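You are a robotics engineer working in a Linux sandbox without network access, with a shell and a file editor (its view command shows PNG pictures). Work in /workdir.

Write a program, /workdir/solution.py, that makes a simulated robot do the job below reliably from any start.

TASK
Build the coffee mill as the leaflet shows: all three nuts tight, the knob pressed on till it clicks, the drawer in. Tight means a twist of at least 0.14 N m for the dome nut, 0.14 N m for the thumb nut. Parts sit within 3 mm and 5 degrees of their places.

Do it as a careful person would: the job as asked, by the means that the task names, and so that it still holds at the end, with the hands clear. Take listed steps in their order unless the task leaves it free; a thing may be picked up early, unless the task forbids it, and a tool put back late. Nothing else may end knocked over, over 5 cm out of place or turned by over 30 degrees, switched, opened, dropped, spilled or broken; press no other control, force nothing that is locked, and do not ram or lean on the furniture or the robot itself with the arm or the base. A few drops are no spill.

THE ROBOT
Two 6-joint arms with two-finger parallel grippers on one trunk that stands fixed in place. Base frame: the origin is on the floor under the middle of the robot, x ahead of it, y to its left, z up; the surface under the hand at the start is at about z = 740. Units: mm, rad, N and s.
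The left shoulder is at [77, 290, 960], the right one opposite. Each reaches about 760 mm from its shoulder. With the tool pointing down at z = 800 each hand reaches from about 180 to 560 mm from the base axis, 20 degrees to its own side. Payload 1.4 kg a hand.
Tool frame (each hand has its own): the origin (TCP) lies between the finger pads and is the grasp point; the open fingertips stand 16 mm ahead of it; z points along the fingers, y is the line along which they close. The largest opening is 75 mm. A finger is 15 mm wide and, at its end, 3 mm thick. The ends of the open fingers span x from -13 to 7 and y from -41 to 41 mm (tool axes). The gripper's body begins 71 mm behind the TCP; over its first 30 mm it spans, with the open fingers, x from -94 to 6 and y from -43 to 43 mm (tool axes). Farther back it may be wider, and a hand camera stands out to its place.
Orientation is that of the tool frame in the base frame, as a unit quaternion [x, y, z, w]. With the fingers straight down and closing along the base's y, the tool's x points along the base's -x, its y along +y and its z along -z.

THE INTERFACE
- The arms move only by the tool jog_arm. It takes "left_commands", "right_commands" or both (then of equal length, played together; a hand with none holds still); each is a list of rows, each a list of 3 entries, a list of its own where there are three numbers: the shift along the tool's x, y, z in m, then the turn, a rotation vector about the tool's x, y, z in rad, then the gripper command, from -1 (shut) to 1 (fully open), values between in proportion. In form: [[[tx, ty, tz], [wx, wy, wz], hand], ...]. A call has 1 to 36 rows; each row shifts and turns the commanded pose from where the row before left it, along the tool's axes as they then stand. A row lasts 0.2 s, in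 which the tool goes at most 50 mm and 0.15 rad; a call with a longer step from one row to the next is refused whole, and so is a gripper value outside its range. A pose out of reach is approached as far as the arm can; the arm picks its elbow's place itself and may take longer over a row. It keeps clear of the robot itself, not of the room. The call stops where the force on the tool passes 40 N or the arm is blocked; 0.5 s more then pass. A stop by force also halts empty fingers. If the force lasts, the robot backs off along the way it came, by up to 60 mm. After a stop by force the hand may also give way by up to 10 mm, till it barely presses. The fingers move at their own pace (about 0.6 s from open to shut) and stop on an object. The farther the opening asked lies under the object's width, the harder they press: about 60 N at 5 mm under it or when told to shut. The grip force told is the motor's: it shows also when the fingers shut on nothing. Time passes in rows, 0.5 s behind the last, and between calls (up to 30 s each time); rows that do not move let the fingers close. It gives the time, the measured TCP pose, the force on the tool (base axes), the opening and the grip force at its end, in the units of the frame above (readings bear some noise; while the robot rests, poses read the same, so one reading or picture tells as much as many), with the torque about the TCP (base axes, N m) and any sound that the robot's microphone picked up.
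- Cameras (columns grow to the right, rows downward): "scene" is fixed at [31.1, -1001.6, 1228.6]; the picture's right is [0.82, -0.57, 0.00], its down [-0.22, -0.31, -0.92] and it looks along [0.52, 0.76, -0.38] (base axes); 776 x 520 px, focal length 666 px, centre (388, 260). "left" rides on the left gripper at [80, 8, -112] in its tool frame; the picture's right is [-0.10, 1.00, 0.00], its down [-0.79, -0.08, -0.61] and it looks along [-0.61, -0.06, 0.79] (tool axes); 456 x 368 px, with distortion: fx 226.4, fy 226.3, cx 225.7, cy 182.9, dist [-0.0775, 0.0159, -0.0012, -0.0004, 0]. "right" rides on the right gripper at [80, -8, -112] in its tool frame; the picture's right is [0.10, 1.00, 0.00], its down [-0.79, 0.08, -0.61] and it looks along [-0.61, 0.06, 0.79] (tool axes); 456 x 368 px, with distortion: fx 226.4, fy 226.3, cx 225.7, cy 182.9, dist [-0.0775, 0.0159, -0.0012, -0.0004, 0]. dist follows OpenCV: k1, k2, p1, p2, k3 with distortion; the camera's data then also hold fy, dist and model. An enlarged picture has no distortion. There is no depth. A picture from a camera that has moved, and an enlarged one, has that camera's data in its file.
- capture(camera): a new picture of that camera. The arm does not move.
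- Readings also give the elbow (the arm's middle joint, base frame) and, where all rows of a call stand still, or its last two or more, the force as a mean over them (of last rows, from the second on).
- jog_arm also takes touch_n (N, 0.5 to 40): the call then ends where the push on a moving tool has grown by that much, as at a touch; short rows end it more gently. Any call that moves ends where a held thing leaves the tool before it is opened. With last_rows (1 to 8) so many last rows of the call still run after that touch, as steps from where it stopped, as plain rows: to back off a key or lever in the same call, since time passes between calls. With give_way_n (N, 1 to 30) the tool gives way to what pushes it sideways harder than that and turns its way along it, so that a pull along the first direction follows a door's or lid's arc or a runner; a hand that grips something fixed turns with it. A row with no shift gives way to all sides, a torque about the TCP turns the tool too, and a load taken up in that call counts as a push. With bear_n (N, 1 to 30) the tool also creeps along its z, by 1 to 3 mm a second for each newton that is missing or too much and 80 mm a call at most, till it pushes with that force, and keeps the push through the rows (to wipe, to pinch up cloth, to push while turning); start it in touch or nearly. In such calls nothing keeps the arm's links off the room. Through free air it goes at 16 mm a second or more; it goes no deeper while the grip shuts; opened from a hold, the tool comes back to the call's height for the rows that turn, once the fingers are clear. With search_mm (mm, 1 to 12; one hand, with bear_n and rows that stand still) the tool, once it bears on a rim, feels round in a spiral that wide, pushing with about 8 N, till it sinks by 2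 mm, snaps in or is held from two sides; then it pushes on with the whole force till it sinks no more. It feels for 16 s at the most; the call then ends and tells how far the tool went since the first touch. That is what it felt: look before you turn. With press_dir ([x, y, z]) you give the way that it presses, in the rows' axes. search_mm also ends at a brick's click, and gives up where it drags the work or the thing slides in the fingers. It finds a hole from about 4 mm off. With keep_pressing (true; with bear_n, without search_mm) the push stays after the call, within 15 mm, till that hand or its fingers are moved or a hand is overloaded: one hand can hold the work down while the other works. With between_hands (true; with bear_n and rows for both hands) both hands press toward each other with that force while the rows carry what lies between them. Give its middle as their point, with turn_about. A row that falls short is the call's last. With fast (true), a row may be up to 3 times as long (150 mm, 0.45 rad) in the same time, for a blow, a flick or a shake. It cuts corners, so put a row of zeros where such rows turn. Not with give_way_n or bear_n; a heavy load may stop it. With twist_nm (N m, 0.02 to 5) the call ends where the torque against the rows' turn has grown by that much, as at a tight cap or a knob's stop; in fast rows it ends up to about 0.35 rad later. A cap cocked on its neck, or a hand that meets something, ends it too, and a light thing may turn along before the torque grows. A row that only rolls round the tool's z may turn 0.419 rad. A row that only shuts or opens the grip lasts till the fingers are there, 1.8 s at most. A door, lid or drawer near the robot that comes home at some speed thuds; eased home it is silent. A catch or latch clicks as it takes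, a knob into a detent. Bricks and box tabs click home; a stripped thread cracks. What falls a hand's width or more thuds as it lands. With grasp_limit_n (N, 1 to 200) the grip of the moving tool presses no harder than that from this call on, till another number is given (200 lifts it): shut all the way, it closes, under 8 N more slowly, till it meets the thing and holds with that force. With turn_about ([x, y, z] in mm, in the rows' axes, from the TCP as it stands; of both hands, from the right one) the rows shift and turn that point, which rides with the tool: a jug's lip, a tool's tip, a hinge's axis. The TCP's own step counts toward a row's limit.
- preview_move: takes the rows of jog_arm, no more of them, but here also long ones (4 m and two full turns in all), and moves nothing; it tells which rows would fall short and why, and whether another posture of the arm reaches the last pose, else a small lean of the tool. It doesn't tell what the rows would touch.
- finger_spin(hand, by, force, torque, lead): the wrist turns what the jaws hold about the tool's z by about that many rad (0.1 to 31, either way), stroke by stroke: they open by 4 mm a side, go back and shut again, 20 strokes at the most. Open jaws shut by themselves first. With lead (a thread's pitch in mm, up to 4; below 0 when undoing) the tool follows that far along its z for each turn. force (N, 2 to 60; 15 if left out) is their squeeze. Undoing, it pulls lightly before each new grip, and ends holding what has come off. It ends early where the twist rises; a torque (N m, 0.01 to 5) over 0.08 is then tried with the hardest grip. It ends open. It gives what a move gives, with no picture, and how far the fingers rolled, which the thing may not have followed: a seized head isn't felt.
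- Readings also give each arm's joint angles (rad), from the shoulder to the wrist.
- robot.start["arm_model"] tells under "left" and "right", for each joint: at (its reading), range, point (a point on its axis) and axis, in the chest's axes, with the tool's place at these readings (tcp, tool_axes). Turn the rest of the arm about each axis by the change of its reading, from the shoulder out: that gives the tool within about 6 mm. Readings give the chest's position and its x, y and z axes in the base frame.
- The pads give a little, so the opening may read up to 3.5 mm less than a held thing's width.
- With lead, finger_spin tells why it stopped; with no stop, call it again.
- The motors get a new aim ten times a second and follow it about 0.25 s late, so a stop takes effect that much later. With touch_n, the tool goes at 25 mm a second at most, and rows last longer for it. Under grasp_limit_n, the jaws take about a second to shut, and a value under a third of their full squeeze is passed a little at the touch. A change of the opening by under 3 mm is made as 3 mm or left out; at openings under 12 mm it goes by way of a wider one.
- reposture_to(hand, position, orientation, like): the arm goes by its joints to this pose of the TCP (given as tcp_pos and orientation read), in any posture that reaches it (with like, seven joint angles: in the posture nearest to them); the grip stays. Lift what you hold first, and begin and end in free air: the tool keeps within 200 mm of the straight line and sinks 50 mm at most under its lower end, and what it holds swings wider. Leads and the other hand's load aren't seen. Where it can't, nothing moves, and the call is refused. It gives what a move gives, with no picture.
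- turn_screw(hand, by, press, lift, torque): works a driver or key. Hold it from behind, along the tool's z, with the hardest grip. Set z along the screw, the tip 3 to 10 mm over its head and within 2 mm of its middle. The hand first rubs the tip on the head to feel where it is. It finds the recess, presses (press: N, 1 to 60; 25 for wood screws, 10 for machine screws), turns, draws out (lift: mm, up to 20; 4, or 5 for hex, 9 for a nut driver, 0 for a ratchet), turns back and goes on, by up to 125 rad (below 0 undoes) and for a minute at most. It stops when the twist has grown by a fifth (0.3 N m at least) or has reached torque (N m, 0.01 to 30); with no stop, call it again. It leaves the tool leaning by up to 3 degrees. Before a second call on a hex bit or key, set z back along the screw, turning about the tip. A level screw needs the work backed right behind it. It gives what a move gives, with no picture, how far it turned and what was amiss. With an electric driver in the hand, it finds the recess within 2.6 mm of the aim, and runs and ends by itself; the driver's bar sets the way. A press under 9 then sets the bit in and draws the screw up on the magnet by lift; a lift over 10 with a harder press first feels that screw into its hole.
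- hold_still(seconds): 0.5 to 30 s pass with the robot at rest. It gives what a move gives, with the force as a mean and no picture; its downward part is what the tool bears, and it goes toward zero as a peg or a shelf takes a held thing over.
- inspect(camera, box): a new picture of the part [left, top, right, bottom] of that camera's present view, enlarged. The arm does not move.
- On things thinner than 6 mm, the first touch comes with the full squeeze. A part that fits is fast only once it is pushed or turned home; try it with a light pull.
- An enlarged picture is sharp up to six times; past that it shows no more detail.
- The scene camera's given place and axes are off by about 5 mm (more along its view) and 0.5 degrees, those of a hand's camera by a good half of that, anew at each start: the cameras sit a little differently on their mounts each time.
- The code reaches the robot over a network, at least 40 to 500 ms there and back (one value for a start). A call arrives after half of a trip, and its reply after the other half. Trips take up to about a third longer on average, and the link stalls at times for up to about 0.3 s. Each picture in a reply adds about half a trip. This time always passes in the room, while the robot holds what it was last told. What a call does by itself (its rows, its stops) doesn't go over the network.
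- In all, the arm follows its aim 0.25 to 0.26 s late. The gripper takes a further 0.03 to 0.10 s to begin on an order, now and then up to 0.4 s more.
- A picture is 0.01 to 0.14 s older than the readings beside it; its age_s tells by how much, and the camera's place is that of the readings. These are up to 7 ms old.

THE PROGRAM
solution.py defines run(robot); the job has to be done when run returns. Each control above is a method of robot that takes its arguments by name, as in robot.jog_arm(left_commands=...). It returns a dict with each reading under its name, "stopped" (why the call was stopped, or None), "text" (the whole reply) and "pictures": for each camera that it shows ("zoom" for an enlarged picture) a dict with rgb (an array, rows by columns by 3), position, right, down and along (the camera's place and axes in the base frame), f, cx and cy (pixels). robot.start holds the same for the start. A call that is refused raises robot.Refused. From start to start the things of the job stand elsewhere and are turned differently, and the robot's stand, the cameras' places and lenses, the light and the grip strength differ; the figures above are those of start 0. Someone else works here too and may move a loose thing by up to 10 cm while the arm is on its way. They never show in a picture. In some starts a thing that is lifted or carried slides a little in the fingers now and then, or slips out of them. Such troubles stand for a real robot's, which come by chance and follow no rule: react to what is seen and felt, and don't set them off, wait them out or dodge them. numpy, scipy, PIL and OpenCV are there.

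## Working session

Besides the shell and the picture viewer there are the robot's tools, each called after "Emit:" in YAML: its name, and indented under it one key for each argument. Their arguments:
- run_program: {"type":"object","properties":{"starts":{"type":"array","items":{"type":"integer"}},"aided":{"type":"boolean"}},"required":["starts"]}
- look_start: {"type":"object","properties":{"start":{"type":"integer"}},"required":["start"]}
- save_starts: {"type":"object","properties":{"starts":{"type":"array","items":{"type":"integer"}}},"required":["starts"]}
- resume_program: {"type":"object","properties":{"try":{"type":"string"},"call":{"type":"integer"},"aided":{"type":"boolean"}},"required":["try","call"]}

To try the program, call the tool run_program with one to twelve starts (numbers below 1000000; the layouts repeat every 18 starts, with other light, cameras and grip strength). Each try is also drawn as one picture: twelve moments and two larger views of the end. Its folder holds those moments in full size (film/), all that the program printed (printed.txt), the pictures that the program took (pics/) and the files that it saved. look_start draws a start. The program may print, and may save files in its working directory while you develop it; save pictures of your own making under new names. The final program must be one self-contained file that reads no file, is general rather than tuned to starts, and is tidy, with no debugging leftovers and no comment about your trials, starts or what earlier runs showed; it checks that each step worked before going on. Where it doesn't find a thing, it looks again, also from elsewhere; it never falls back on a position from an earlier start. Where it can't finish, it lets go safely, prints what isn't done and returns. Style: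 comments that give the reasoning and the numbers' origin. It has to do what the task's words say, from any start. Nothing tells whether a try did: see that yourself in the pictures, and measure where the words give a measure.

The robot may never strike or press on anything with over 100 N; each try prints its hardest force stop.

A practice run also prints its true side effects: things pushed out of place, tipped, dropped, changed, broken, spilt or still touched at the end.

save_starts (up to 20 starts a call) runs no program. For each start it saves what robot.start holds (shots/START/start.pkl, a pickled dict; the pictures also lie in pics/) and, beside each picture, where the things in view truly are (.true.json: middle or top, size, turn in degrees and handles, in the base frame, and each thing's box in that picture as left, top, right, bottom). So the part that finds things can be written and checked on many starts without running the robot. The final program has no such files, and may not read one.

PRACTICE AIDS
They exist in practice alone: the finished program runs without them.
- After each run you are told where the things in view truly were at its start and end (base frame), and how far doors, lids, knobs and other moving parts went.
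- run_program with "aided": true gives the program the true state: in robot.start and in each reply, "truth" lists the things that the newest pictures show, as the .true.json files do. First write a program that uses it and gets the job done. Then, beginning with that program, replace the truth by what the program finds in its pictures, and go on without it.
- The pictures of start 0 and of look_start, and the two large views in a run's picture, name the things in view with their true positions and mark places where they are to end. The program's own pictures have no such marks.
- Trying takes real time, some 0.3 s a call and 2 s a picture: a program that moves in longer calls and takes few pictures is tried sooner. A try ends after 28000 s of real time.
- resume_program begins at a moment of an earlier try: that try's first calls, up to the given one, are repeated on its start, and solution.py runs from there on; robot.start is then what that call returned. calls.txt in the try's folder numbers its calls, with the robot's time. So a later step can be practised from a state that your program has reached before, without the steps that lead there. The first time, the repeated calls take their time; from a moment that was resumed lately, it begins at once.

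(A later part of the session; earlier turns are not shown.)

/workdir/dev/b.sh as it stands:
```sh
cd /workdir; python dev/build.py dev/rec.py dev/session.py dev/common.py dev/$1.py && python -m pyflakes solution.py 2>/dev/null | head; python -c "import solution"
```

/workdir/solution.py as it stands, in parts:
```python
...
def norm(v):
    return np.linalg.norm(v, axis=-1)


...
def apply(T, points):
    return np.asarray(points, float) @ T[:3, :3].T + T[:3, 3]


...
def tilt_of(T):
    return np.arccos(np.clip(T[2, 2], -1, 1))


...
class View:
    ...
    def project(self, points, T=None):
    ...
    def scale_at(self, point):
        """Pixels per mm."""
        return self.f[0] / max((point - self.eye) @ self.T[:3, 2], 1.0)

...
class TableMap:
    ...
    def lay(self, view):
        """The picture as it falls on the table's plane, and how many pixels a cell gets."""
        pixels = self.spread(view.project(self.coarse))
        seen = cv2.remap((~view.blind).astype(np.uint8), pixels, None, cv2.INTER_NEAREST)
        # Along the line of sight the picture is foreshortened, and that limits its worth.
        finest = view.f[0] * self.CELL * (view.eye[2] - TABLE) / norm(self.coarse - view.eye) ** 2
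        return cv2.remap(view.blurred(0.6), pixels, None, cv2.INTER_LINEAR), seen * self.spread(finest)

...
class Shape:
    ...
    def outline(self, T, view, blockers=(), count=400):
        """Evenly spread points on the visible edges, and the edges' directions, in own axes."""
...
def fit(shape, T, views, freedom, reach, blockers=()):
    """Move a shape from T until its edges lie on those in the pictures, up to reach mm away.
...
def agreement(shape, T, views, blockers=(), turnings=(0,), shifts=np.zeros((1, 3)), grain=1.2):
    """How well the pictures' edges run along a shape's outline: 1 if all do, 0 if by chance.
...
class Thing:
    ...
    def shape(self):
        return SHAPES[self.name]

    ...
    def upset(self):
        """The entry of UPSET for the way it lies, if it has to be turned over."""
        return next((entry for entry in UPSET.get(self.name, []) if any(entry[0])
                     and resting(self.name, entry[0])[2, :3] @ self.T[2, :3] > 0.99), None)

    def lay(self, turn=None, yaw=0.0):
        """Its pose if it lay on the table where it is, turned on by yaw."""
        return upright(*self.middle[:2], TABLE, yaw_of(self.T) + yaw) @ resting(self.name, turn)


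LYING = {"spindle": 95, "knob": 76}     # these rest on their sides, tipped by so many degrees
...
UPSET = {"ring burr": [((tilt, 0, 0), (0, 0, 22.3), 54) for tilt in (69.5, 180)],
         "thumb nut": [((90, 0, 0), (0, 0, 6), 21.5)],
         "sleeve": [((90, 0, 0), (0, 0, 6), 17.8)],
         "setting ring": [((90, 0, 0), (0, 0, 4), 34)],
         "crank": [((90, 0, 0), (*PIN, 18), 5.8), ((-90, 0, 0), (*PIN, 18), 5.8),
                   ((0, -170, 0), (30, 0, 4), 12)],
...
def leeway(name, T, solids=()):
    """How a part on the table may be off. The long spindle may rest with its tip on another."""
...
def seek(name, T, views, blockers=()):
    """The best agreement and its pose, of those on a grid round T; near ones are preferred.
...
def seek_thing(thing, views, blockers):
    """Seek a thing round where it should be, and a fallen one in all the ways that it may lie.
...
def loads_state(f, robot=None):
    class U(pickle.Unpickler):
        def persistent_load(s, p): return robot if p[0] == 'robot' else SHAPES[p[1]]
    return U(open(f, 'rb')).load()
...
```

```bash
cd /workdir && cat src/72_mill.py src/74_nuts.py
```

```text
    # Measuring the mill

    def two_views(self, watcher, points):
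        """Enlarged pictures of the points from the left hand and from the watching one."""
        wides = [(arm, self.eyes.look(arm)) for arm in (self.left, watcher) if arm]
        self.note("located", [wide.located for _, wide in wides])
        self.carry(self.left)
        return [self.close_up(arm, wide, points) for arm, wide in wides if wide.located or arm is self.left]

    def find_mill(self, watcher):
        box = self.part("box")
        if self.refit(box, self.two_views(watcher, apply(box.T, box.shape.knots)), STANDING, 6) < 0.25:
            self.miss(box)
        for thing in self.bench.things:
            if thing.seat is not None:
                thing.T = box.T @ thing.seat

    def look_over(self, point, watched=True):
        """Bring the empty left hand's camera nearly over a point of the mill; gives the watcher."""
        arm = self.left
        outward = np.arctan2(*(point - arm.chain.base)[1::-1])
        arm.opening = Arm.OPEN
        tools = [pose(point + 35 * heading(outward) + rise * EZ, hand_axes(outward, lean))
                 for rise in (40, 70, 100, 130) for lean in (0, 0.1, 0.2, 0.3, 0.45)]
        # So high up, the wrist can't always bend straight down.
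        self.go(arm, next((T for T in tools if arm.reaches(T) and min(self.bench.headroom(arm, [T])) > 10), tools[-1]))
        watcher = self.watch(arm, point, []) if watched else None
        self.find_mill(watcher)
        return watcher

    def fitted(self, thing):
        thing.seat = inv(self.part("box").T) @ thing.T

    def spindle_tip(self, views=()):
        """The spindle's pin stays in its bearing, but it may lean."""
        spindle = self.part("spindle")
        if views:
            self.refit(spindle, views, np.eye(6)[:, 3:5] * 0.02, 5)
            self.fitted(spindle)
        return apply(spindle.T, (0, 0, SPINDLE_TOP - SEATS["spindle"]))

    def sits_right(self, thing, watcher):
        """See whether a part that was left on the mill is where it belongs."""
        box, name = self.part("box"), thing.name
        place = apply(self.part("crank").T, (*PIN, 0)) if name == "knob" else box.T[:3, 3]
        askew = wrap(yaw_of(thing.T) - yaw_of(box.T) - np.pi / 4, np.pi) if name == "hopper" else 0
        goal = upright(*place[:2], TABLE + SEATS[name], yaw_of(thing.T) - askew)
        if name == "crank":
            self.find_crank(watcher)
        else:
            starts = [thing.T] + [shifted(goal, rise * EZ) for rise in (0, 8, 16)]
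            views = self.two_views(watcher, np.vstack([apply(T, thing.shape.knots) for T in starts]))
            if self.refit(thing, views, np.diag([1, 1, 2, 0.02, 0.02, 0.02]), 4, starts=starts) < 0.3:
                self.miss(thing)
        self.fitted(thing)
        off = change_between(goal, thing.T)
        self.note("left", inv(goal) @ thing.T, thing.seat)
        # The crank hangs down until its nut is on, and the knob stands proud until it has clicked.
        high, slant = {"crank": (5.5, 25), "knob": (6, 10)}.get(name, (2.5, 6))
        thing.home = norm(off[:2]) < 4 and abs(off[2]) < high and norm(off[3:5]) < np.radians(slant)
        return thing.home

    def see_to(self, name, put_on):
        """Put a part on, unless it is on already and sits right."""
        thing = self.part(name)
        if thing.seat is None or not self.sits_right(thing, self.look_over(thing.middle)):
            put_on(name)

    # Fitting a part

    def bring(self, thing, seats, rise, grasps=None):
        """Fetch a part and hold it a little more than rise over one of its seats on the box.

        Gives its goal there, and the hand that watches."""
        box, arm = self.part("box"), self.left
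        _, goal = self.fetch(thing, box.T @ seats, (rise + 8) * EZ, [arm], grasps)
        seat = inv(box.T) @ goal
        self.go(arm, self.over(goal, rise + 12))
        watcher = self.watch(arm, goal[:3, 3] + rise * EZ, [thing])
        self.find_mill(watcher)
        return box.T @ seat, watcher

    def over(self, goal, rise):
        """The left tool's pose that has the held part so high over the goal."""
        return shifted(goal, rise * EZ) @ inv(self.left.hold)

    def measure(self, watcher, *points):
        """See how the part sits in the fingers; gives the views, which also show the points."""
        arm = self.left
        views = self.two_views(watcher, np.vstack([apply(arm.held.T, arm.held.shape.knots), *points]))
        self.check_hold(arm, views)
        return views

    def line_up(self, goal, rise, mouth=0.0, turn=0.02):
        arm = self.left
        self.slide(arm, self.over(goal, rise + 5), 40, free=False)
        self.eyes.look(arm)
        arm.settle(self.over(goal, rise + 2.5), 0.7, apply(arm.hold, (0, 0, mouth)), turn)
        self.note("before", arm, self.over(goal, rise))

    def enter(self, goal, watcher, rise, depth, mouth=0.0, turn=0.02, twist=0.0):
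        """Lower the held part through a narrow place, which it meets so high over the goal.

        Where it sticks, a light push may let a chamfer guide it. Else it is lifted a little and
        tried again round about; one that only fits at the right turn also turned by steps of twist."""
        arm = self.left
        self.line_up(goal, rise, mouth, turn)
        for k in range(12):
            aim = nudged(goal, np.r_[0.6 * np.sqrt(max(k - 1, 0)) * heading(2.4 * k), twist * (k // 2) * (-1) ** k * EZ])
            if k % 3 == 1:
                self.measure(watcher)
            point, inside = apply(arm.hold, (0, 0, mouth)), self.over(aim, rise - depth)
            if k:
                arm.settle(shifted(inside, ((arm.T - inside)[2, 3] + 3) * EZ), 0.6, point, turn)
            if not arm.creep(inside, point, 1.3 * turn) and not twist:
                arm.bear(arm.load - 4)
                arm.bear(arm.load + 4)
            self.carry(arm)
            if (apply(arm.T, point) - apply(inside, point))[2] < 1.2:
                return self.note("inside", arm, inside, k)
            self.note("stuck", arm, inside)
        raise Trouble(f"the {arm.held.name} does not go in")

    def set_home(self, goal, watcher, clear, *narrow, **how):
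        """Lower the held part through its last narrow place and press it onto its seat. Then leave
        it there, rise clear of the mill, and see that it sits right."""
        arm, thing, weight = self.left, self.left.held, self.left.load
        for _ in range(2):
            self.enter(goal, watcher, *narrow, **how)
            self.slide(arm, self.over(goal, 0), 30, free=False)
            arm.bear(-4)
            self.note("pressed", arm, self.over(goal, 0))
            self.measure(watcher)
            self.note("seat", inv(goal) @ thing.T)
            if thing.T[2, 3] - goal[2, 3] < (6 if thing.name == "knob" else 2):
                break
            arm.bear(weight)
        self.release(arm)
        self.fitted(thing)
        self.rise(arm, clear + 8)
        if not self.sits_right(thing, watcher):
            raise Trouble(f"the {thing.name} does not sit right")

    def set_spindle(self, name):
        clear = TOP - SEATS[name] + 5
        goal, watcher = self.bring(self.part(name), seats_of(name), clear)
        self.measure(watcher)
        self.set_home(goal, watcher, clear + 12, 7, 5)      # the pin is 7 mm long

    def over_spindle(self, name, seats, grasps=None):
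        """Bring a part over the spindle's tip; gives its goal, that goal in line with the tip, and the watcher."""
        clear = SPINDLE_TOP - SEATS[name]
        goal, watcher = self.bring(self.part(name), seats, clear, grasps)
        tip = self.spindle_tip(self.measure(watcher, self.spindle_tip() - 25 * EZ))
        return goal, shifted(goal, (tip - goal[:3, 3]) * [1, 1, 0]), watcher

    def set_burr(self, name):
        goal, in_line, watcher = self.over_spindle(name, seats_of(name))
        clear = SPINDLE_TOP - SEATS[name]
        self.slide(self.left, self.over(in_line, clear + 5))
        self.slide(self.left, self.over(in_line, clear - 35))
        self.set_home(goal, watcher, clear, TOP - SEATS[name], 5)

    def set_hopper(self, name):
        goal, in_line, watcher = self.over_spindle(name, seats_of(name, 2, np.pi / 4))
        clear, box = SPINDLE_TOP - SEATS[name], self.part("box")
        self.enter(in_line, watcher, clear - BOSS, SHOULDERS, BOSS)
        # Its holes leave the studs 0.7 mm all round, so both are measured again from close by.
        self.slide(self.left, self.over(goal, STUD_TOP - TOP + 10), 40, free=False)
        seat = inv(box.T) @ goal
        self.find_mill(watcher)
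        self.measure(watcher)
        self.set_home(box.T @ seat, watcher, clear, STUD_TOP - TOP, 4, turn=0.007, twist=0.008)

    def set_lid(self, name):
        _, in_line, watcher = self.over_spindle(name, seats_of(name))
        clear = SPINDLE_TOP - SEATS[name]
        self.slide(self.left, self.over(in_line, clear + 5))
        # Its bore is wide for the spindle, but narrow for the hopper's boss, on which the sleeve sits.
        self.set_home(in_line, watcher, clear, SEATS["sleeve"] - SEATS[name] - LID_BORE, 6, LID_BORE)

    def slip_on(self, name):
        _, in_line, watcher = self.over_spindle(name, seats_of(name))
        clear = SPINDLE_TOP - SEATS[name]
        self.set_home(in_line, watcher, clear, clear, SHOULDERS)

    # The nuts

    def free_turn(self, nut, seat):
        """The first and last heading of the longest stroke that the left hand can give a nut."""
        arm, grasp = self.left, GRASPS[nut.name][0]
        hand, solids = gripper(LOOSE, True), self.bench.solids([nut], arm)
        if self.right.held is None:     # then it will make way
            solids.pop()

        def free(yaw):
            tools = [upright(*seat[:3, 3] + rise * EZ, yaw) @ grasp.T for rise in (2, 7)]
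            return all(arm.reaches(T) and min(hand.gap(T, *solid) for solid in solids) > 2 for T in tools)

        outward = np.arctan2(*(seat[:3, 3] - arm.chain.base)[1::-1])
        runs = [list(run) for fits, run in groupby(outward + np.radians(range(120, -121, -5)), free) if fits]
        run = max(runs, key=len, default=[])
        if len(run) < 10:
            raise Trouble(f"there is no room to turn the {nut.name}")
        return run[0], run[-1]

    def stroke(self, nut, seat, last, step):
        """Grip the nut and turn it on to the heading last; gives whether it met resistance.

        Its height is reckoned from the turns, which is surer than a picture from one side."""
        arm = self.left
        centre, yaw = nut.T[:3, 3], yaw_of(arm.T @ arm.hold)
        start = upright(*centre, yaw) @ inv(arm.hold)
        path = arm.arc_to(start, centre, -clockwise(yaw, last), step, PITCH)
        commands = arm.led(path)
        # The joints' friction is taken up first, or it would pass for the nut's resistance.
        arm.opening = 0
        arm.play([arm.angles(start, 0.0) + 0.8 * (commands[0] - path[0])] * 3, False)
        if not NUT_WIDTHS[0] < arm.width < NUT_WIDTHS[1]:
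            raise Trouble(f"the fingers have missed the {nut.name}")
        stopped = arm.play([*commands, commands[-1]], False, fast=True, twist_nm=0.12)
        turned = clockwise(yaw, yaw_of(arm.T @ arm.hold))
        nut.T = upright(*centre[:2], max(centre[2] - PITCH * turned / (2 * np.pi), seat[2, 3]), yaw - turned)
        self.note("stroke", arm, nut.T @ inv(arm.hold), arm.torque, np.degrees(turned))
        return stopped is not None

    def turn_back(self, nut, first, step):
        arm = self.left
        arm.opening = LOOSE
        arm.play([arm.q] * 2, False)
        arm.follow(arm.arc_to(nut.T @ inv(arm.hold), nut.T[:3, 3], clockwise(first, yaw_of(nut.T), 1.5), step), fast=True)
        nut.T = upright(*nut.T[:3, 3], first)
        self.note("back", arm, nut.T @ inv(arm.hold))

    def tighten(self, nut, last):
        """Turn on by degrees until the wrist feels the twist; False if the nut turns freely after all."""
        arm, free = self.left, 0
        while clockwise(yaw_of(nut.T), last) > 0.05 and free < 4:
            before = arm.angles(nut.T @ inv(arm.hold), 0.0)
            # Once the nut is hard down, the twist grows by 4 N m for each radian of the command.
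            nut.T = nut.T @ pose(R=rot(-EZ * np.clip((1.3 * TIGHT - arm.torque[2]) / 4, 0.03, 0.08)))
            q = arm.angles(nut.T @ inv(arm.hold), 0.0)
            arm.play([q + arm.band * np.clip((q - before) / 0.002, -1, 1)] * 2, False)
            self.note("twist", arm, nut.T @ inv(arm.hold), arm.torque)
            if arm.torque[2] > TIGHT:
                return True
            free += arm.torque[2] < 0.13
        return False

    def caught(self):
        """Whether the thread holds the nut against a light tug aside."""
        arm, start = self.left, self.left.T
        tug = 9 * start[:3, 1] + 3 * EZ
        self.slide(arm, shifted(start, tug), 30, free=False)
        self.note("tug", arm, start)
        return (arm.T - start)[:3, 3] @ unit(tug) < 4.5

    def start_nut(self, seat, clear):
        """Set the held nut on the tip of its thread, which is so long, and turn it till it catches."""
        arm, nut = self.left, self.left.held
        first, last = self.free_turn(nut, seat)
        for k in range(6):
            aim = upright(*seat[:3, 3] + 0.8 * np.sqrt(k) * heading(2.4 * k), first - 0.05)
            arm.follow(arm.arc_to(arm.T, nut.T[:3, 3], clockwise(first - 0.05, yaw_of(nut.T), 1.5), 0.12))
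            self.line_up(aim, clear)
            arm.creep(self.over(aim, clear - 0.5), arm.hold[:3, 3])
            self.note("on tip", arm, self.over(aim, clear))
            # Under a light push, and stirred a little, its chamfer finds the tip.
            tool = arm.T
            arm.bear(-3)
            arm.follow([arm.angles(shifted(tool, 1.2 * heading(angle) * (angle < 6.5)), 0.0)
                        for angle in np.arange(0, 8, 0.7)], free=False)
            self.carry(arm)
            self.note("wiggled", arm, self.over(aim, clear))
            nut.T, arm.held = shifted(aim, (clear - 1.2) * EZ), None
            self.fitted(nut)
            self.stroke(nut, seat, last, 0.12)
            arm.bear(0)
            if self.caught():
                return
            nut.seat, arm.held = None, nut
            self.rise(arm, 10)
        raise Trouble(f"the {nut.name} does not catch its thread")

    def run_down(self, nut, seat):
        """Screw on a nut that has caught its thread; the left hand is round it."""
        arm = self.left
        arm.hold = inv(GRASPS[nut.name][0].T)
        first, last = self.free_turn(nut, seat)
        self.note("range", np.degrees([first, last]))
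        for count in range(int(9 * 2 * np.pi / (first - last))):    # the longest thread takes seven turns
            self.turn_back(nut, first, 0.25 if count else 0.12)
            if count % 4 == 0:
                self.eyes.look(arm)
            arm.settle(nut.T @ inv(arm.hold), 2.5, (0, 0, TIP), 0.035)
            for _ in range(3):
                met = clockwise(yaw_of(nut.T), last) > 0.4 and self.stroke(nut, seat, last, 0.25)
                self.fitted(nut)
                if met and self.tighten(nut, last):
                    return
        raise Trouble(f"the {nut.name} does not get tight")

    def find_nut(self, nut, seat, watcher):
        """See how high a nut stands on its thread."""
        starts = [nut.T] + [upright(*seat[:3, 3] + rise * EZ) for rise in (0, 3, 6)]
        views = self.two_views(watcher, np.vstack([apply(T, nut.shape.knots) for T in starts]))
        if self.refit(nut, views, np.eye(6)[:, :3] * [0.5, 0.5, 2], 3, starts=starts) < 0.3:
            self.miss(nut)
        self.note("nut", inv(seat) @ nut.T)
        self.fitted(nut)

    def return_to_nut(self, nut):
        """Bring the open left hand round a nut that is on its thread."""
        arm, grasp = self.left, GRASPS[nut.name][0]
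        nut.T = upright(*nut.T[:3, 3], np.mean(self.free_turn(nut, nut.T)))
        arm.opening = LOOSE
        self.go(arm, shifted(nut.T @ grasp.T, 25 * EZ))
        self.eyes.look(arm)
        arm.settle(shifted(nut.T @ grasp.T, 20 * EZ), 2.5)
        self.slide(arm, nut.T @ grasp.T, 25)

    def leave_nut(self, nut, seat, watcher):
        """The seat is given on the box, which the last twist may have shifted."""
        arm, box = self.left, self.part("box")
        arm.opening = LOOSE
        arm.play([arm.q] * 3, False)
        self.rise(arm, 35)
        self.find_mill(watcher)
        self.find_nut(nut, box.T @ seat, watcher)
        nut.home = (nut.seat - seat)[2, 3] < 2.2
        if not nut.home:
            raise Trouble(f"the {nut.name} is not down on its seat")

    def set_thumb_nut(self, stud):
        box, seat = self.part("box"), pose((*stud, SEATS["thumb nut"]))
        for nut in self.bench.named("thumb nut"):
            if nut.seat is not None and norm((nut.seat - seat)[:2, 3]) < 8:
                watcher = self.look_over(nut.middle + 50 * EZ, False)
                self.find_nut(nut, box.T @ seat, watcher)
                goal = upright(*nut.T[:2, 3], TABLE + SEATS["thumb nut"])
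                self.return_to_nut(nut)
                break
        else:
            nut, clear = self.part("thumb nut"), STUD_TOP - SEATS["thumb nut"]
            start = self.free_turn(nut, box.T @ seat)[0] - yaw_of(box.T)
            seats = np.array([seat @ upright(0, 0, 0, start - less) for less in (0.1, 0.3)])
            # From 20 mm over the stud, the hand's own camera still sees it under the nut.
            goal, watcher = self.bring(nut, seats, clear + 18, GRASPS["thumb nut"][:1])
            tip = Thing("stud", box.T @ pose((*stud, 0)))
            self.refit(tip, self.measure(watcher, apply(tip.T, tip.shape.knots)),
                       np.eye(6)[:, :3] * [1.5, 1.5, 0.3], 3, box)
            goal = shifted(goal, (tip.T - goal)[:3, 3] * [1, 1, 0])
            self.start_nut(goal, clear)
        self.run_down(nut, goal)
        self.leave_nut(nut, seat, watcher)
```

```bash
cd /workdir && cat src/76_top.py src/80_run.py
```

```text
    # The crank, its nut and its knob

    def find_square(self):
        """The turn from the box's x to the nearest flat of the spindle's square."""
        spindle, box = self.part("spindle"), self.part("box")
        watcher = self.look_over(self.spindle_tip())
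        views = self.two_views(watcher, [self.spindle_tip(), self.spindle_tip() - 15 * EZ])
        square = Thing("square", upright(*self.spindle_tip(views)[:2], spindle.T[2, 3]))
        self.refit(square, views, np.diag([0.6, 0.6, 0.4, 0, 0, 0.05]), 1, spindle,
                   [square.T @ turn for turn in turns(72)[:18]])
        return wrap(yaw_of(square.T) - yaw_of(box.T), np.pi / 2)

    def crank_error(self):
        """The turn that would bring the crank to where the leaflet shows it."""
        return wrap(yaw_of(self.part("box").T) - yaw_of(self.part("crank").T))

    def swing_crank(self):
        """With the left hand on the crank's nut or knob."""
        arm, crank, angle = self.left, self.part("crank"), self.crank_error()
        if abs(angle) > 0.03:
            grip = inv(arm.T) @ crank.T
            arm.follow(arm.arc_to(arm.T, crank.T[:3, 3], angle, 0.05), free=False)
            crank.T = upright(*crank.T[:3, 3], yaw_of(arm.T @ grip))
            self.fitted(crank)
            self.carry(arm)
            self.note("swung", arm, arm.T, np.degrees([angle, wrap(yaw_of(self.part("box").T) - yaw_of(crank.T))]))

    def set_crank(self, name):
        """On the flat that points it at the right arm, which has to hold it for the nut."""
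        box = self.part("box")
        towards = np.arctan2(*(self.right.chain.base - box.T[:3, 3])[1::-1]) + 0.2 - yaw_of(box.T)
        yaw = towards + wrap(self.find_square() - towards, np.pi / 2)
        _, in_line, watcher = self.over_spindle(name, seats_of(name, 1, yaw))
        clear = SPINDLE_TOP - SEATS[name]
        self.set_home(in_line, watcher, clear + 10, clear, clear - 4, turn=0.015, twist=0.06)

    def hold_crank(self):
        """The right hand takes the crank's pin, from the side so as to stay under the left one,
        and lifts the crank level."""
        arm, crank = self.right, self.part("crank")
        level = upright(*self.spindle_tip()[:2], TABLE + SEATS["crank"] - 1, yaw_of(crank.T))
        ways = [(sum(costs), grasp) for grasp in STEADY for costs in [
            [cost for T in (crank.T, level) for cost, _ in self.bench.holds(
                arm, crank, T[None], [grasp], -40 * (T @ grasp.T)[:3, 2]).values()] + [2 * grasp.cost]]
                if len(costs) == 3]
        if not ways:
            raise Trouble("the crank cannot be held")
        arm.grasp = min(ways, key=lambda way: way[0])[1]
        arm.opening, tool = arm.grasp.opening, crank.T @ arm.grasp.T
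        self.note("steady", STEADY.index(arm.grasp), len(ways))
        self.go(arm, shifted(tool, -40 * tool[:3, 2]))
        self.eyes.look(arm)
        self.slide(arm, shifted(tool, 4 * tool[:3, 2]), 30)
        arm.settle(shifted(tool, 4 * tool[:3, 2]), 2.5, turn=0.04)
        self.grip(arm, 0)
        self.note("shut", arm, tool)
        arm.held, arm.hold = crank, inv(arm.T) @ crank.T
        if arm.width < 2:
            raise Trouble("the right hand has missed the crank")
        self.slide(arm, level @ inv(arm.hold), 20, free=False)
        self.note("level", arm, level @ inv(arm.hold))

    def let_go_of_crank(self):
        arm = self.right
        arm.play([arm.q], False)
        self.release(arm)
        self.slide(arm, shifted(arm.T, -50 * arm.T[:3, 2]))

    def set_dome_nut(self):
        nut, box, name = self.part("dome nut"), self.part("box"), "dome nut"
        if nut.seat is None:
            outward = np.arctan2(*(box.T[:3, 3] - self.left.chain.base)[1::-1])
            seats = seats_of(name, 1, outward + 0.3 - yaw_of(box.T))
            _, in_line, watcher = self.over_spindle(name, seats, GRASPS[name][:1])
            self.find_crank(watcher)
            self.hold_crank()
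            self.start_nut(in_line, SPINDLE_TOP - SEATS[name])
        else:
            watcher = self.look_over(nut.middle)
            self.find_nut(nut, upright(*self.spindle_tip()[:2], TABLE + SEATS[name]), watcher)
            in_line = upright(*nut.T[:2, 3], TABLE + SEATS[name])
            self.find_crank(watcher)
            self.hold_crank()
            self.return_to_nut(nut)
        self.run_down(nut, in_line)
        self.let_go_of_crank()
        self.park(self.right)
        # By its tight nut the crank is turned on to where the leaflet shows it.
        self.turn_back(nut, np.mean(self.free_turn(nut, in_line)) - self.crank_error() / 2, 0.25)
        self.grip(self.left, 0)
        self.swing_crank()
        self.left.opening = LOOSE
        self.left.play([self.left.q] * 3, False)
        self.rise(self.left, 35)
        watcher = self.look_over(nut.middle)
        self.find_nut(nut, box.T @ pose(SEATS[name] * EZ), watcher)
        self.find_crank(watcher)
        # A crank that still hangs is not clamped.
        nut.home = nut.seat[2, 3] < SEATS[name] + 2.2 and tilt_of(self.part("crank").T) < np.radians(3)
        if not nut.home:
            raise Trouble("the dome nut is not down on the crank")

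    def find_crank(self, watcher):
        """Until its nut is on, the crank hangs down by up to a quarter of a radian; and it may have swung round."""
        crank = self.part("crank")
        level = upright(*self.spindle_tip()[:2], TABLE + SEATS["crank"], yaw_of(crank.T))
        droops = [pose(15 * droop * EZ, rot(droop * EY)) for droop in (0, 0.12, 0.24)]
        for count in (1, 90):
            poses = [level @ turn @ droop for turn in turns(count) for droop in droops]
            views = self.two_views(watcher, np.vstack([apply(T, crank.shape.knots) for T in poses]))
            poses.sort(key=lambda T: -agreement(crank.shape, T, views, grain=3).item())
            if self.refit(crank, views, np.diag([1, 1, 1, 0.05, 0.05, 0.1]), 8, starts=poses[:5]) > 0.42:
                return self.fitted(crank)
        self.miss(crank)

    def set_knob(self, name):
        crank = self.part("crank")
        seat = pose((*PIN, SEATS[name] - SEATS["crank"]))
        goal, watcher = self.bring(self.part(name), crank.seat @ seat @ turns(24), PIN_LENGTH + 12)
        self.find_crank(watcher)
        self.measure(watcher)
        self.set_home(upright(*(crank.T @ seat)[:3, 3], yaw_of(goal)), watcher, 30, PIN_LENGTH, 6)

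    def press_knob(self):
        """Take the knob from above and press it home."""
        arm, knob, crank = self.left, self.part("knob"), self.part("crank")
        if not knob.home:
            self.see_to("knob", self.set_knob)
        outward = np.arctan2(*(knob.middle - arm.chain.base)[1::-1])
        knob.T = upright(*knob.T[:3, 3], outward)
        knob.home, knob.fallen = self.clicked, False
        if not self.take(arm, knob, PRESS, 27 * EZ):
            raise Trouble("the knob was missed")
        arm.load_point = apply(arm.hold, (0, 0, 28))
        for force in (12, 20, 28, 36, 45):
            if not self.clicked:
                knob.home = self.clicked = arm.push(force)
                self.carry(arm)
                self.note("push", arm, knob.T @ PRESS.T, force, (inv(crank.T) @ knob.T)[:3, 3])
        if not self.clicked:
            raise Trouble("the knob does not click")
        self.swing_crank()
        self.release(arm)
        self.rise(arm, 38)
        self.fitted(knob)
        watcher = self.look_over(crank.middle + 35 * EZ)
        self.find_crank(watcher)
        self.note("crank", np.degrees(self.crank_error()))
        knob.T = crank.T @ pose((*PIN, SEATS["knob"] - SEATS["crank"]))
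        self.fitted(knob)
        if abs(self.crank_error()) > np.radians(3.5):
            raise Trouble("the crank does not point as in the leaflet")

    # The drawer

    def pulled_out(self, distance, rise=0.0):
        """The drawer's pose when it stands out of the box by so much."""
        return self.part("box").T @ pose((0, -69.8 - distance, FLOOR + rise))

    def set_drawer(self):
        """Into its opening, which leaves 1.4 mm to each side and 3 mm above, as far as the hand can go."""
        arm, drawer, box = self.left, self.part("drawer"), self.part("box")

        def tool(distance, rise=1.5):
            return self.pulled_out(distance, rise) @ inv(arm.hold)

        if drawer.seat is not None:
            return self.find_drawer(self.look_over(self.pulled_out(100, 90)[:3, 3], False))
        self.fetch(drawer, self.pulled_out(38, 2)[None], -95 * box.T[:3, 1], [arm], GRASPS["drawer"][:16])
        self.go(arm, tool(DEPTH + 20, 20))
        watcher = self.watch(arm, self.pulled_out(30, 50)[:3, 3], [drawer])
        for radius in (3, 6, 9):
            self.find_mill(watcher)
            self.measure(watcher)
            self.slide(arm, tool(DEPTH + 10, 3), 40, free=False)
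            self.measure(watcher)
            end, (across, inwards, _) = apply(arm.hold, (0, DEPTH, 0)), box.T[:3, :3].T
            arm.settle(tool(DEPTH + 5), 0.7, end, 0.012)
            self.note("before", arm, tool(DEPTH + 5))
            if not arm.creep(tool(DEPTH - 5), end, 0.02, inwards):
                self.note("stuck", arm, tool(DEPTH - 5))
                arm.follow([arm.angles(shifted(tool(DEPTH - 9), radius * (angle < 7) * (
                    across * np.cos(angle) + EZ * np.sin(angle) / 2)), 0.0)
                            for angle in np.arange(0, 8, 0.7)], free=False)
            self.note("drawer", arm, tool(DEPTH - 5))
            if (arm.T - tool(DEPTH))[:3, 3] @ inwards > 3:
                break
            self.slide(arm, tool(DEPTH + 15, 4), 30, free=False)
        else:
            raise Trouble("the drawer does not go in")
        for distance in (90, 64, 38):
            self.slide(arm, tool(distance), 25, free=False)
            self.note("drawer", arm, tool(distance))
            if norm((arm.T - tool(distance))[:3, 3]) > 14:
                self.slide(arm, tool(DEPTH + 20, 3), 25, free=False)
                raise Trouble("the drawer jams")
        self.release(arm)
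        drawer.T = self.pulled_out(-(inv(self.pulled_out(0)) @ drawer.T)[1, 3])
        self.fitted(drawer)
        self.rise(arm, 45)
        self.find_drawer(watcher)

    def find_drawer(self, watcher):
        drawer, box = self.part("drawer"), self.part("box")
        along = np.c_[np.r_[10 * box.T[:3, 1], 0, 0, 0], np.diag([1.5, 1.5, 0.5, 0, 0, 0.015])]
        self.refit(drawer, self.two_views(watcher, apply(drawer.T, block(56, (-30, 0), (0, 41)))), along, 6)
        self.fitted(drawer)
        self.note("drawer at", drawer.seat)

    def shut_drawer(self):
        arm, drawer, box = self.left, self.part("drawer"), self.part("box")
        inwards = box.T[:3, 1]
        R = hand_axes(yaw_of(box.T) + np.pi / 2, np.radians(40))
        face = apply(drawer.T, (0, -28, 21.5))
        way = -69.8 - drawer.seat[1, 3]
        tool = pose(face - R @ (-3, 0, TIP), R)
        arm.opening = 0
        self.go(arm, shifted(tool, -15 * inwards))
        self.eyes.look(arm)
        arm.settle(shifted(tool, -10 * inwards), 2)
        self.slide(arm, shifted(tool, (way - 6) * inwards), 25, free=False)
        self.note("pushed", arm, shifted(tool, way * inwards))
        self.slide(arm, shifted(tool, (way + 5) * inwards), 8, free=False)
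        self.note("pushed", arm, shifted(tool, way * inwards))
        drawer.seat[1, 3] += (arm.T - tool)[:3, 3] @ inwards
        self.slide(arm, shifted(arm.T, -30 * inwards + 30 * EZ), free=False)
        self.look_over(self.pulled_out(100, 60)[:3, 3], False)      # from above, its depth shows
        self.find_drawer(None)
        drawer.home = drawer.seat[1, 3] > -69.8 - 2
        if not drawer.home:
            raise Trouble("the drawer is not shut")

    # The whole

    def steps(self):
        """Each step as its name and what does it."""
        def part(name, put_on):
            return name, lambda: self.see_to(name, put_on)

        return [("box", self.set_box), part("spindle", self.set_spindle), part("ring burr", self.set_burr),
                part("hopper", self.set_hopper),
                ("first thumb nut", lambda: self.set_thumb_nut(STUDS[0])),
                ("second thumb nut", lambda: self.set_thumb_nut(STUDS[1])),
                part("lid", self.set_lid), part("sleeve", self.slip_on), part("setting ring", self.slip_on),
                part("crank", self.set_crank), ("dome nut", self.set_dome_nut), ("knob", self.press_knob),
                ("drawer", self.set_drawer), ("closing of the drawer", self.shut_drawer)]

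    def start_afresh(self):
        """With empty hands, and a new look at everything."""
        for move, arm in product((self.let_go, self.park), self.arms[::-1]):
            if self.bench.things:
                move(arm)
        self.take_stock()

    def attempt(self, step):
        """Gives whether the step has worked out, in a few tries."""
        for tries in range(6):
            try:
                if tries or not self.bench.things:
                    self.start_afresh()
                step()
                return True
            except (Trouble, self.robot.Refused, ValueError) as trouble:
                self.note("trouble")
                print(f"Trying again: {trouble}.")
        return False

    def retire(self):
        for move, arm in product((self.let_go, self.park), self.arms[::-1]):
            try:
                move(arm)
            except (Trouble, self.robot.Refused, ValueError) as trouble:
                print(f"While drawing the hands back: {trouble}.")


def run(robot):
    job = Job(robot)
    steps = job.steps()
    while steps and job.attempt(steps[0][1]):
        del steps[0]
    job.retire()
    print("Not done: " + ", ".join(name for name, _ in steps) if steps else "The mill is built.")
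```

```bash
cd /workdir && export OMP_NUM_THREADS=1 OPENBLAS_NUM_THREADS=1 && sh dev/b.sh e8 && python dev/names.py dev/mill.py; cat dev/replay.py; cat dev/t50.py; cat dev/t52.py; ls cases | wc -l; ls cases | sed 's/_[0-9]*_/_/' | awk -F_ '{print $3,$4,$5}' | sort | uniq -c | sort -rn | head -50; free -m; df -h /workdir | tail -1
```

```text
unused local at in turned
unused local T in draw
unused local blockers in fit
unused local middle in fit
unused local row in agreement
unused local inner in gripper
unused local levels in gripper
unused local T in body
unused local pivots in body
unused local extra in push
unused local start in arc_to
unused local centre in arc_to
unused local lead in arc_to
unused local at in sweep_to
unused local cell in scene_tiles
unused local name in round_grasps
unused local low in round_grasps
unused local width in round_grasps
unused local spare in round_grasps
unused local name in named
unused local but in room
unused local but in solids
unused local looking in solids
unused local whole in solids
unused local yaws in seek_thing
unused local T in front
unused local paint in paints_in
unused local stretch in votes
unused local points in best_views
unused local middle in test
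unused local freedom in refit
unused local reach in refit
unused local what in note
unused local probes in watch
unused local thing in options
unused local places in options
unused local approach in options
unused local grasps in options
unused local width in turn_over
unused local low in turn_over
unused local tilted in turn_over
unused local points in two_views
unused local outward in look_over
unused local yaw in free
unused local tool in start_nut
unused local start in set_thumb_nut
unused local level in find_crank
unused local droops in find_crank
unused local radius in set_drawer
unused local across in set_drawer
unused globals ['linear_sum_assignment', 'run']
unknown attrs ['Refused', 'equations', 'inspect', 'jog_arm', 'neighbors', 'reduceat', 'simplices', 'start']
unused members ['cells', 'force']
"""replay.py RUNDIR: runs that try's own solution.py on its recorded replies; dumps the seeing cases to cases/."""
import sys, os, glob, json, pickle, importlib.util, numpy as np, cv2
run = os.path.abspath(sys.argv[1]); start = run.split('start')[-1]; tag = os.path.basename(run)
log = pickle.load(open(run + '/log.pkl', 'rb'))
files = [f for f in sorted(glob.glob(run + '/pics/*.png'), key=lambda f: int(os.path.basename(f).split('_')[0])) if not os.path.basename(f).startswith('000')]
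class End(BaseException): pass
class Robot:
    class Refused(Exception): pass
    def __init__(s): s.start = pickle.load(open(run + '/start.pkl' if os.path.exists(run + '/start.pkl') else f'/workdir/shots/{start}/start.pkl', 'rb')); s.i = 0; s.k = 0
    def __getattr__(s, name):
        def call(**kw):
            if s.i >= len(log): raise End
            n, nm, k, r = log[s.i]; s.i += 1
            if nm != name: print('diverged at', n, nm, name); raise End
            r = dict(r)
            if name in ('capture', 'inspect'):
                f = files[s.k]; s.k += 1
                d = json.load(open(f[:-4] + '.json')); d['rgb'] = np.ascontiguousarray(cv2.imread(f)[..., ::-1])
                r['pictures'] = {'zoom' if name == 'inspect' else kw['camera']: d}
            return r
        return call
os.makedirs(f'/tmp/replay/{tag}', exist_ok=True); os.chdir(f'/tmp/replay/{tag}')
spec = importlib.util.spec_from_file_location('solution', run + '/solution.py'); S = importlib.util.module_from_spec(spec); sys.modules['solution'] = S; spec.loader.exec_module(S)
os.makedirs('/workdir/cases', exist_ok=True)
def truth_of(job, thing):
    for e in reversed(log[:job.robot.n]):
        o = [x for x in S.truth_things(e[3].get('truth') or []) if x.name == thing.name]
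        if o: return min(o, key=lambda x: S.norm(x.middle - thing.middle)).T
def dump(kind, job, *what): S._P(open(f'/workdir/cases/{tag}_{job.robot.n:04d}_{kind}.pkl', 'wb')).dump(what)
_fa = S.Hands.find_again
def find_again(self, thing, views):
    bl = [s for s in self.bench.solids([thing], whole=False) if s[0].distance(s[1], thing.middle) < 200]
    dump('again_' + thing.name.replace(' ', '_'), self, thing.name, thing.T, views, bl, truth_of(self, thing)); return _fa(self, thing, views)
S.Hands.find_again = find_again
_w = S.Hands.watch
def watch(self, arm, point, but, *a):
    got = _w(self, arm, point, but, *a)
    if got is None and not a: dump('watch', self, self, point, but)
    return got
S.Hands.watch = watch
_F = S.Finder.__init__
def init(self, table, views):
    job = sys._getframe(1).f_locals['self']; n = job.robot.n
    tr = [t for e in log[max(n - 45, 0):n] for t in e[3].get('truth') or []][::-1]
    S._P(open(f'/workdir/cases/{tag}_{n:04d}_finder.pkl', 'wb')).dump((table, views, tr, [(t.name, t.T, t.seat) for t in job.stock]))
    _F(self, table, views)
S.Finder.__init__ = init
_ch = S.Hands.check_hold
def check_hold(self, arm, views):
    self.carry(arm); th = arm.held
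    bl = [s for s in self.bench.solids([th], whole=False) if s[0].distance(s[1], th.middle) < 200]
    dump('hold_' + th.name.replace(' ', '_'), self, th.name, th.T, [S.strip(v) for v in views], bl, arm.T, truth_of(self, th)); return _ch(self, arm, views)
S.Hands.check_hold = check_hold
try: S.run(Robot())
except End: pass
import sys; sys.path.insert(0,'/workdir')
from solution import *
import glob
def views_of(ds):
    out=[]
    for d in ds:
        v=View.__new__(View); v.__dict__.update(d); out.append(v)
    return out
def in_hand(tool, T):
    axes = tool[:3, :3]
    return np.hstack([np.vstack([axes * [2, 0.4, 2], np.zeros((3, 3))]), lever(axes.T, apply(tool, (0, 0, 11)), T[:3, 3]) * [0.01, 0.03, 0.01]])
if __name__=='__main__':
  for f in sorted(glob.glob(f'cases/046*hold_{sys.argv[1]}.pkl'), key=lambda f:(f.split('hold')[1],f)):
    name,T,ds,bl,tool,tr=loads_state(f); vs=views_of(ds); sh=SHAPES[name]
    A,b=fit(sh,T,vs,in_hand(tool,T),3,bl)
    res=[]
    for piv in (-0.16,-0.08,0,0.08,0.16):
      for dz in (0,-4):
        pad=apply(tool,(0,0,11)); S=pose(pad+dz*EZ,rot(tool[:3,1]*piv))@shifted(T,-pad)
        B,c=fit(sh,S,vs,in_hand(tool,S),3,bl); B,c=fit(sh,B,vs,in_hand(tool,B),1.5,bl); res.append((c,piv,dz,B))
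    c,piv,dz,B=max(res,key=first)
    m=lambda X: apply(X,sh.middle)
    print(f[15:22],name,len(vs),'lean',round(np.degrees(np.arccos(-tool[2,2]))),f'{b:.2f} {c:.2f}',piv,dz,'A-T',diff(T,A).round(1),'B-A',diff(A,B).round(1),'tilt',np.degrees([tilt_of(B),tilt_of(tr)]).round(1) if tr is not None else None)
import sys; sys.path.insert(0,'/workdir')
from solution import *
import time, resource
for f in sys.argv[1:]:
    table,views,tr,stock=loads_state(f); t0=time.process_time()
    truth=truth_things(tr); F=Finder(table,views); out=[]
    fitted=[(n,T,s) for n,T,s in stock if s is not None]; boxT=None
    for n,T,seat in [stock[0]]+fitted+[s for s in stock[1:] if s[2] is None]:
        th=Thing(n,T)
        if seat is not None: F.explain(th.shape,boxT@seat); continue
        if n=='stand' and T is not None: F.explain(th.shape,T); continue
        g=F.find(th); o=[x for x in truth if x.name==n]
        ds=[min([norm(x.middle-apply(T,th.shape.middle)) for x in o],default=-1) for _,T in g]
        if not g or g[0][0]<0.8 or ds[0]>9: out.append(f'   {n}: '+' '.join(f'{s:.2f}({d:.0f})' for (s,_),d in zip(g,ds))+' true '+' '.join(str(np.r_[x.middle,np.degrees(tilt_of(x.T))].round()) for x in o))
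        if n=='box': boxT=g[0][1] if T is None else max(g[0][1]@turns(4),key=lambda X:X[:,0]@T[:,0])
        if g and g[0][0]>0.6: F.explain(th.shape,g[0][1])
    print(f[6:-11],f'{time.process_time()-t0:.0f}s',resource.getrusage(0).ru_maxrss//1024,'MB',*['\n'+o for o in out],flush=True)
476
     70 again spindle.pkl 
     60 again box.pkl 
     52 again thumb nut.pkl
     48 finder.pkl  
     34 again ring burr.pkl
     25 again sleeve.pkl 
     25 again knob.pkl 
     22 again setting ring.pkl
     17 hold spindle.pkl 
     17 again hopper.pkl 
     16 hold ring burr.pkl
     14 hold hopper.pkl 
     13 again dome nut.pkl
     12 again crank.pkl 
      9 hold thumb nut.pkl
      9 again lid.pkl 
      6 watch.pkl  
      6 hold sleeve.pkl 
      6 hold setting ring.pkl
      6 hold lid.pkl 
      6 hold crank.pkl 
      2 hold dome nut.pkl
      1 hold knob.pkl 
               total        used        free      shared  buff/cache   available
Mem:            3984         417        3177          13         636        3567
Swap:              0           0           0
/dev/vda        252G  8.2G   73G  11% /
```

```bash
cd /workdir && export OMP_NUM_THREADS=1 OPENBLAS_NUM_THREADS=1 && ls cases | grep 046 | grep -e 'start62.*again_ring' -e 'start60.*again_knob' ; ls runs | tail -10; ls runs/046_start62/ runs/046_start59 | head -60; cat > dev/t60.py <<'E'
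import sys; sys.path.insert(0,'/workdir')
from solution import *
import glob, time
def fix(v):
    v.__dict__.pop('cache',None); return v
for f in sys.argv[1:]:
    name,T,views,bl,tr=loads_state(f); views=[fix(v) for v in views]
    out=[]
    for fallen in (False,True):
        th=Thing(name,T); th.fallen=fallen; t0=time.process_time()
        b,S=seek_thing(th,views,bl); th.T=S
        out.append(f'{b:.2f} off {norm(th.middle-apply(tr,th.shape.middle)) if tr is not None else -1:.1f} tilt {np.degrees(tilt_of(S)):.0f} upset {th.upset and th.upset[0]} {time.process_time()-t0:.1f}s')
        if name not in UPSET: break
    print(f[6:-4], 'true tilt', tr is not None and round(np.degrees(tilt_of(tr))), '|', ' | '.join(out), flush=True)
E
python dev/t60.py cases/046_start62*again_ring_burr* cases/046_start60*again_knob*
```

```text
046_start60_1271_again_knob.pkl
046_start60_1384_again_knob.pkl
046_start60_1393_again_knob.pkl
046_start60_1406_again_knob.pkl
046_start60_1419_again_knob.pkl
046_start60_1430_again_knob.pkl
046_start60_1438_again_knob.pkl
046_start60_1501_again_knob.pkl
046_start60_1509_again_knob.pkl
046_start60_1517_again_knob.pkl
046_start60_1526_again_knob.pkl
046_start60_1534_again_knob.pkl
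046_start60_1542_again_knob.pkl
046_start60_1600_again_knob.pkl
046_start60_1608_again_knob.pkl
046_start60_1618_again_knob.pkl
046_start60_1627_again_knob.pkl
046_start60_1635_again_knob.pkl
046_start60_1647_again_knob.pkl
046_start60_1706_again_knob.pkl
046_start60_1715_again_knob.pkl
046_start60_1723_again_knob.pkl
046_start60_1732_again_knob.pkl
046_start60_1742_again_knob.pkl
046_start60_1752_again_knob.pkl
046_start62_0107_again_ring_burr.pkl
046_start62_0324_again_ring_burr.pkl
046_start62_0383_again_ring_burr.pkl
046_start62_0430_again_ring_burr.pkl
046_start62_0504_again_ring_burr.pkl
046_start62_0545_again_ring_burr.pkl
046_start62_0605_again_ring_burr.pkl
044_start50
044_start51
046_start54
046_start55
046_start57
046_start59
046_start60
046_start62
046_start68
046_start69
runs/046_start59:
calls.txt
ck_0478_box.pkl
ck_0547_spindle.pkl
ck_0587_ring_burr.pkl
ck_0697_hopper.pkl
ck_0844_first_thumb_nut.pkl
ck_1882_second_thumb_nut.pkl
ck_1940_lid.pkl
ck_1989_sleeve.pkl
ck_2041_setting_ring.pkl
ck_2095_crank.pkl
film
film.png
log.pkl
out.txt
pics
printed.txt
snaps
solution.py
start.pkl

runs/046_start62/:
calls.txt
ck_0209_box.pkl
ck_0277_spindle.pkl
film
film.png
log.pkl
out.txt
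pics
printed.txt
snaps
solution.py
start.pkl
046_start62_0107_again_ring_burr true tilt 0 | 0.77 off 2.2 tilt 0 upset None 0.0s | 0.77 off 2.2 tilt 0 upset None 0.5s
046_start62_0324_again_ring_burr true tilt 180 | 0.48 off 2.4 tilt 0 upset None 0.0s | 0.60 off 2.4 tilt 180 upset (180, 0, 0) 0.5s
046_start62_0383_again_ring_burr true tilt 180 | 0.36 off 6.1 tilt 0 upset None 0.0s | 0.36 off 6.1 tilt 0 upset None 0.5s
046_start62_0430_again_ring_burr true tilt 180 | 0.33 off 3.7 tilt 0 upset None 0.0s | 0.33 off 3.7 tilt 0 upset None 0.5s
046_start62_0504_again_ring_burr true tilt 180 | 0.46 off 3.5 tilt 0 upset None 0.0s | 0.46 off 3.5 tilt 0 upset None 0.5s
046_start62_0545_again_ring_burr true tilt 180 | 0.51 off 3.0 tilt 0 upset None 0.0s | 0.51 off 3.0 tilt 0 upset None 0.5s
046_start62_0605_again_ring_burr true tilt 180 | 0.47 off 3.3 tilt 0 upset None 0.0s | 0.47 off 3.3 tilt 0 upset None 0.5s
046_start60_1271_again_knob true tilt 76 | 0.73 off 1.8 tilt 76 upset None 0.1s | 0.73 off 1.8 tilt 76 upset None 0.6s
046_start60_1384_again_knob true tilt 0 | 0.39 off 188.5 tilt 1 upset None 0.0s | 0.90 off 1.7 tilt 0 upset None 0.3s
046_start60_1393_again_knob true tilt 0 | 0.31 off 188.6 tilt 1 upset None 0.0s | 0.91 off 1.1 tilt 180 upset (180, 0, 0) 0.3s
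046_start60_1406_again_knob true tilt 0 | 0.33 off 189.0 tilt 1 upset None 0.0s | 0.74 off 1.5 tilt 0 upset None 0.3s
046_start60_1419_again_knob true tilt 0 | 0.29 off 188.9 tilt 1 upset None 0.0s | 0.29 off 188.9 tilt 1 upset None 0.3s
046_start60_1430_again_knob true tilt 0 | 0.35 off 188.8 tilt 1 upset None 0.0s | 0.88 off 1.7 tilt 0 upset None 0.4s
046_start60_1438_again_knob true tilt 0 | 0.32 off 188.8 tilt 1 upset None 0.0s | 0.88 off 1.6 tilt 0 upset None 0.4s
046_start60_1501_again_knob true tilt 0 | 0.35 off 188.4 tilt 1 upset None 0.0s | 0.89 off 1.6 tilt 0 upset None 0.3s
046_start60_1509_again_knob true tilt 0 | 0.28 off 188.6 tilt 1 upset None 0.0s | 0.89 off 1.8 tilt 0 upset None 0.3s
046_start60_1517_again_knob true tilt 0 | 0.25 off 188.4 tilt 1 upset None 0.0s | 0.89 off 1.7 tilt 0 upset None 0.4s
046_start60_1526_again_knob true tilt 0 | 0.29 off 188.5 tilt 1 upset None 0.0s | 0.89 off 1.7 tilt 0 upset None 0.3s
046_start60_1534_again_knob true tilt 0 | 0.26 off 188.6 tilt 1 upset None 0.0s | 0.88 off 1.7 tilt 0 upset None 0.4s
046_start60_1542_again_knob true tilt 0 | 0.28 off 188.6 tilt 1 upset None 0.0s | 0.86 off 1.7 tilt 0 upset None 0.4s
046_start60_1600_again_knob true tilt 0 | 0.32 off 188.5 tilt 1 upset None 0.0s | 0.90 off 1.7 tilt 0 upset None 0.3s
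046_start60_1608_again_knob true tilt 0 | 0.34 off 188.6 tilt 1 upset None 0.0s | 0.90 off 1.6 tilt 0 upset None 0.3s
046_start60_1618_again_knob true tilt 0 | 0.34 off 188.9 tilt 1 upset None 0.0s | 0.34 off 188.9 tilt 1 upset None 0.3s
046_start60_1627_again_knob true tilt 0 | 0.32 off 188.8 tilt 1 upset None 0.0s | 0.90 off 1.2 tilt 180 upset (180, 0, 0) 0.3s
046_start60_1635_again_knob true tilt 0 | 0.27 off 188.5 tilt 1 upset None 0.0s | 0.87 off 1.6 tilt 0 upset None 0.4s
046_start60_1647_again_knob true tilt 0 | 0.30 off 188.5 tilt 1 upset None 0.0s | 0.37 off 8.5 tilt 76 upset None 0.3s
046_start60_1706_again_knob true tilt 0 | 0.35 off 188.5 tilt 1 upset None 0.0s | 0.89 off 1.2 tilt 180 upset (180, 0, 0) 0.3s
046_start60_1715_again_knob true tilt 0 | 0.35 off 188.6 tilt 1 upset None 0.0s | 0.91 off 1.1 tilt 180 upset (180, 0, 0) 0.3s
046_start60_1723_again_knob true tilt 0 | 0.31 off 188.7 tilt 1 upset None 0.0s | 0.89 off 1.7 tilt 0 upset None 0.3s
046_start60_1732_again_knob true tilt 0 | 0.30 off 188.8 tilt 1 upset None 0.0s | 0.88 off 1.6 tilt 0 upset None 0.4s
046_start60_1742_again_knob true tilt 0 | 0.34 off 188.9 tilt 1 upset None 0.0s | 0.34 off 188.9 tilt 1 upset None 0.3s
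046_start60_1752_again_knob true tilt 0 | 0.30 off 188.5 tilt 1 upset None 0.0s | 0.87 off 1.2 tilt 180 upset (180, 0, 0) 0.3s
```

```bash
cd /workdir && export OMP_NUM_THREADS=1 OPENBLAS_NUM_THREADS=1 && cat > dev/t61.py <<'E'
import sys; sys.path.insert(0,'/workdir')
from solution import *
import glob, time
def draw(view, items, size=330):
    im=(255*(view.rgb/255.)**0.7).astype(np.uint8); c=view.project(apply(items[0][1],items[0][0].middle)); r=items[0][0].radius*1.5*view.scale_at(apply(items[0][1],items[0][0].middle))
    s=size/(2*r); M=np.array([[s,0,size/2-s*c[0]],[0,s,size/2-s*c[1]]]); im=cv2.warpAffine(im,M,(size,size),flags=cv2.INTER_CUBIC)
    for sh,T in items:
        p,_=sh.outline(T,view,count=120)
        for x,y in np.rint(view.project(apply(T,p))@M[:,:2].T+M[:,2]).astype(int):
            if 0<x<size and 0<y<size: im[y-1:y+1,x-1:x+1]=(0,255,0)
    return im
if __name__=='__main__':
  rows=[]
  for f in sys.argv[1:]:
    name,T,views,bl,tr=loads_state(f); th=Thing(name,tr); row=[]
    for turn in [(0,0,0),(180,0,0)]:
        T0=th.lay(turn) if turn!=(0,0,0) or name in LYING else th.lay()
        s,T1=seek(name,T0,views,bl); T2,b=fit(th.shape,T1,views,leeway(name,T1,bl),4,bl)
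        print(f[-30:],turn,round(s,2),round(b,2),round(agreement(th.shape,T2,views,bl).item(),2)); row.append(draw(views[0],[(th.shape,T2)]))
    rows.append(np.vstack(row))
  cv2.imwrite('v/a.png',np.hstack(rows)[...,::-1])
E
python dev/t61.py cases/046_start62_0{324,383,545}*again_ring_burr* cases/046_start60_{1393,1419}*again_knob*
```

```text
art62_0324_again_ring_burr.pkl (0, 0, 0) 0.5 0.5 0.51
art62_0324_again_ring_burr.pkl (180, 0, 0) 0.49 0.63 0.45
art62_0383_again_ring_burr.pkl (0, 0, 0) 0.46 0.37 0.46
art62_0383_again_ring_burr.pkl (180, 0, 0) 0.43 0.3 0.44
art62_0545_again_ring_burr.pkl (0, 0, 0) 0.48 0.51 0.47
art62_0545_again_ring_burr.pkl (180, 0, 0) 0.47 0.3 0.45
46_start60_1393_again_knob.pkl (0, 0, 0) 0.52 0.95 0.48
46_start60_1393_again_knob.pkl (180, 0, 0) 0.5 0.96 0.46
46_start60_1419_again_knob.pkl (0, 0, 0) 0.0 0.0 0.0
46_start60_1419_again_knob.pkl (180, 0, 0) 0.0 0.0 0.0
```

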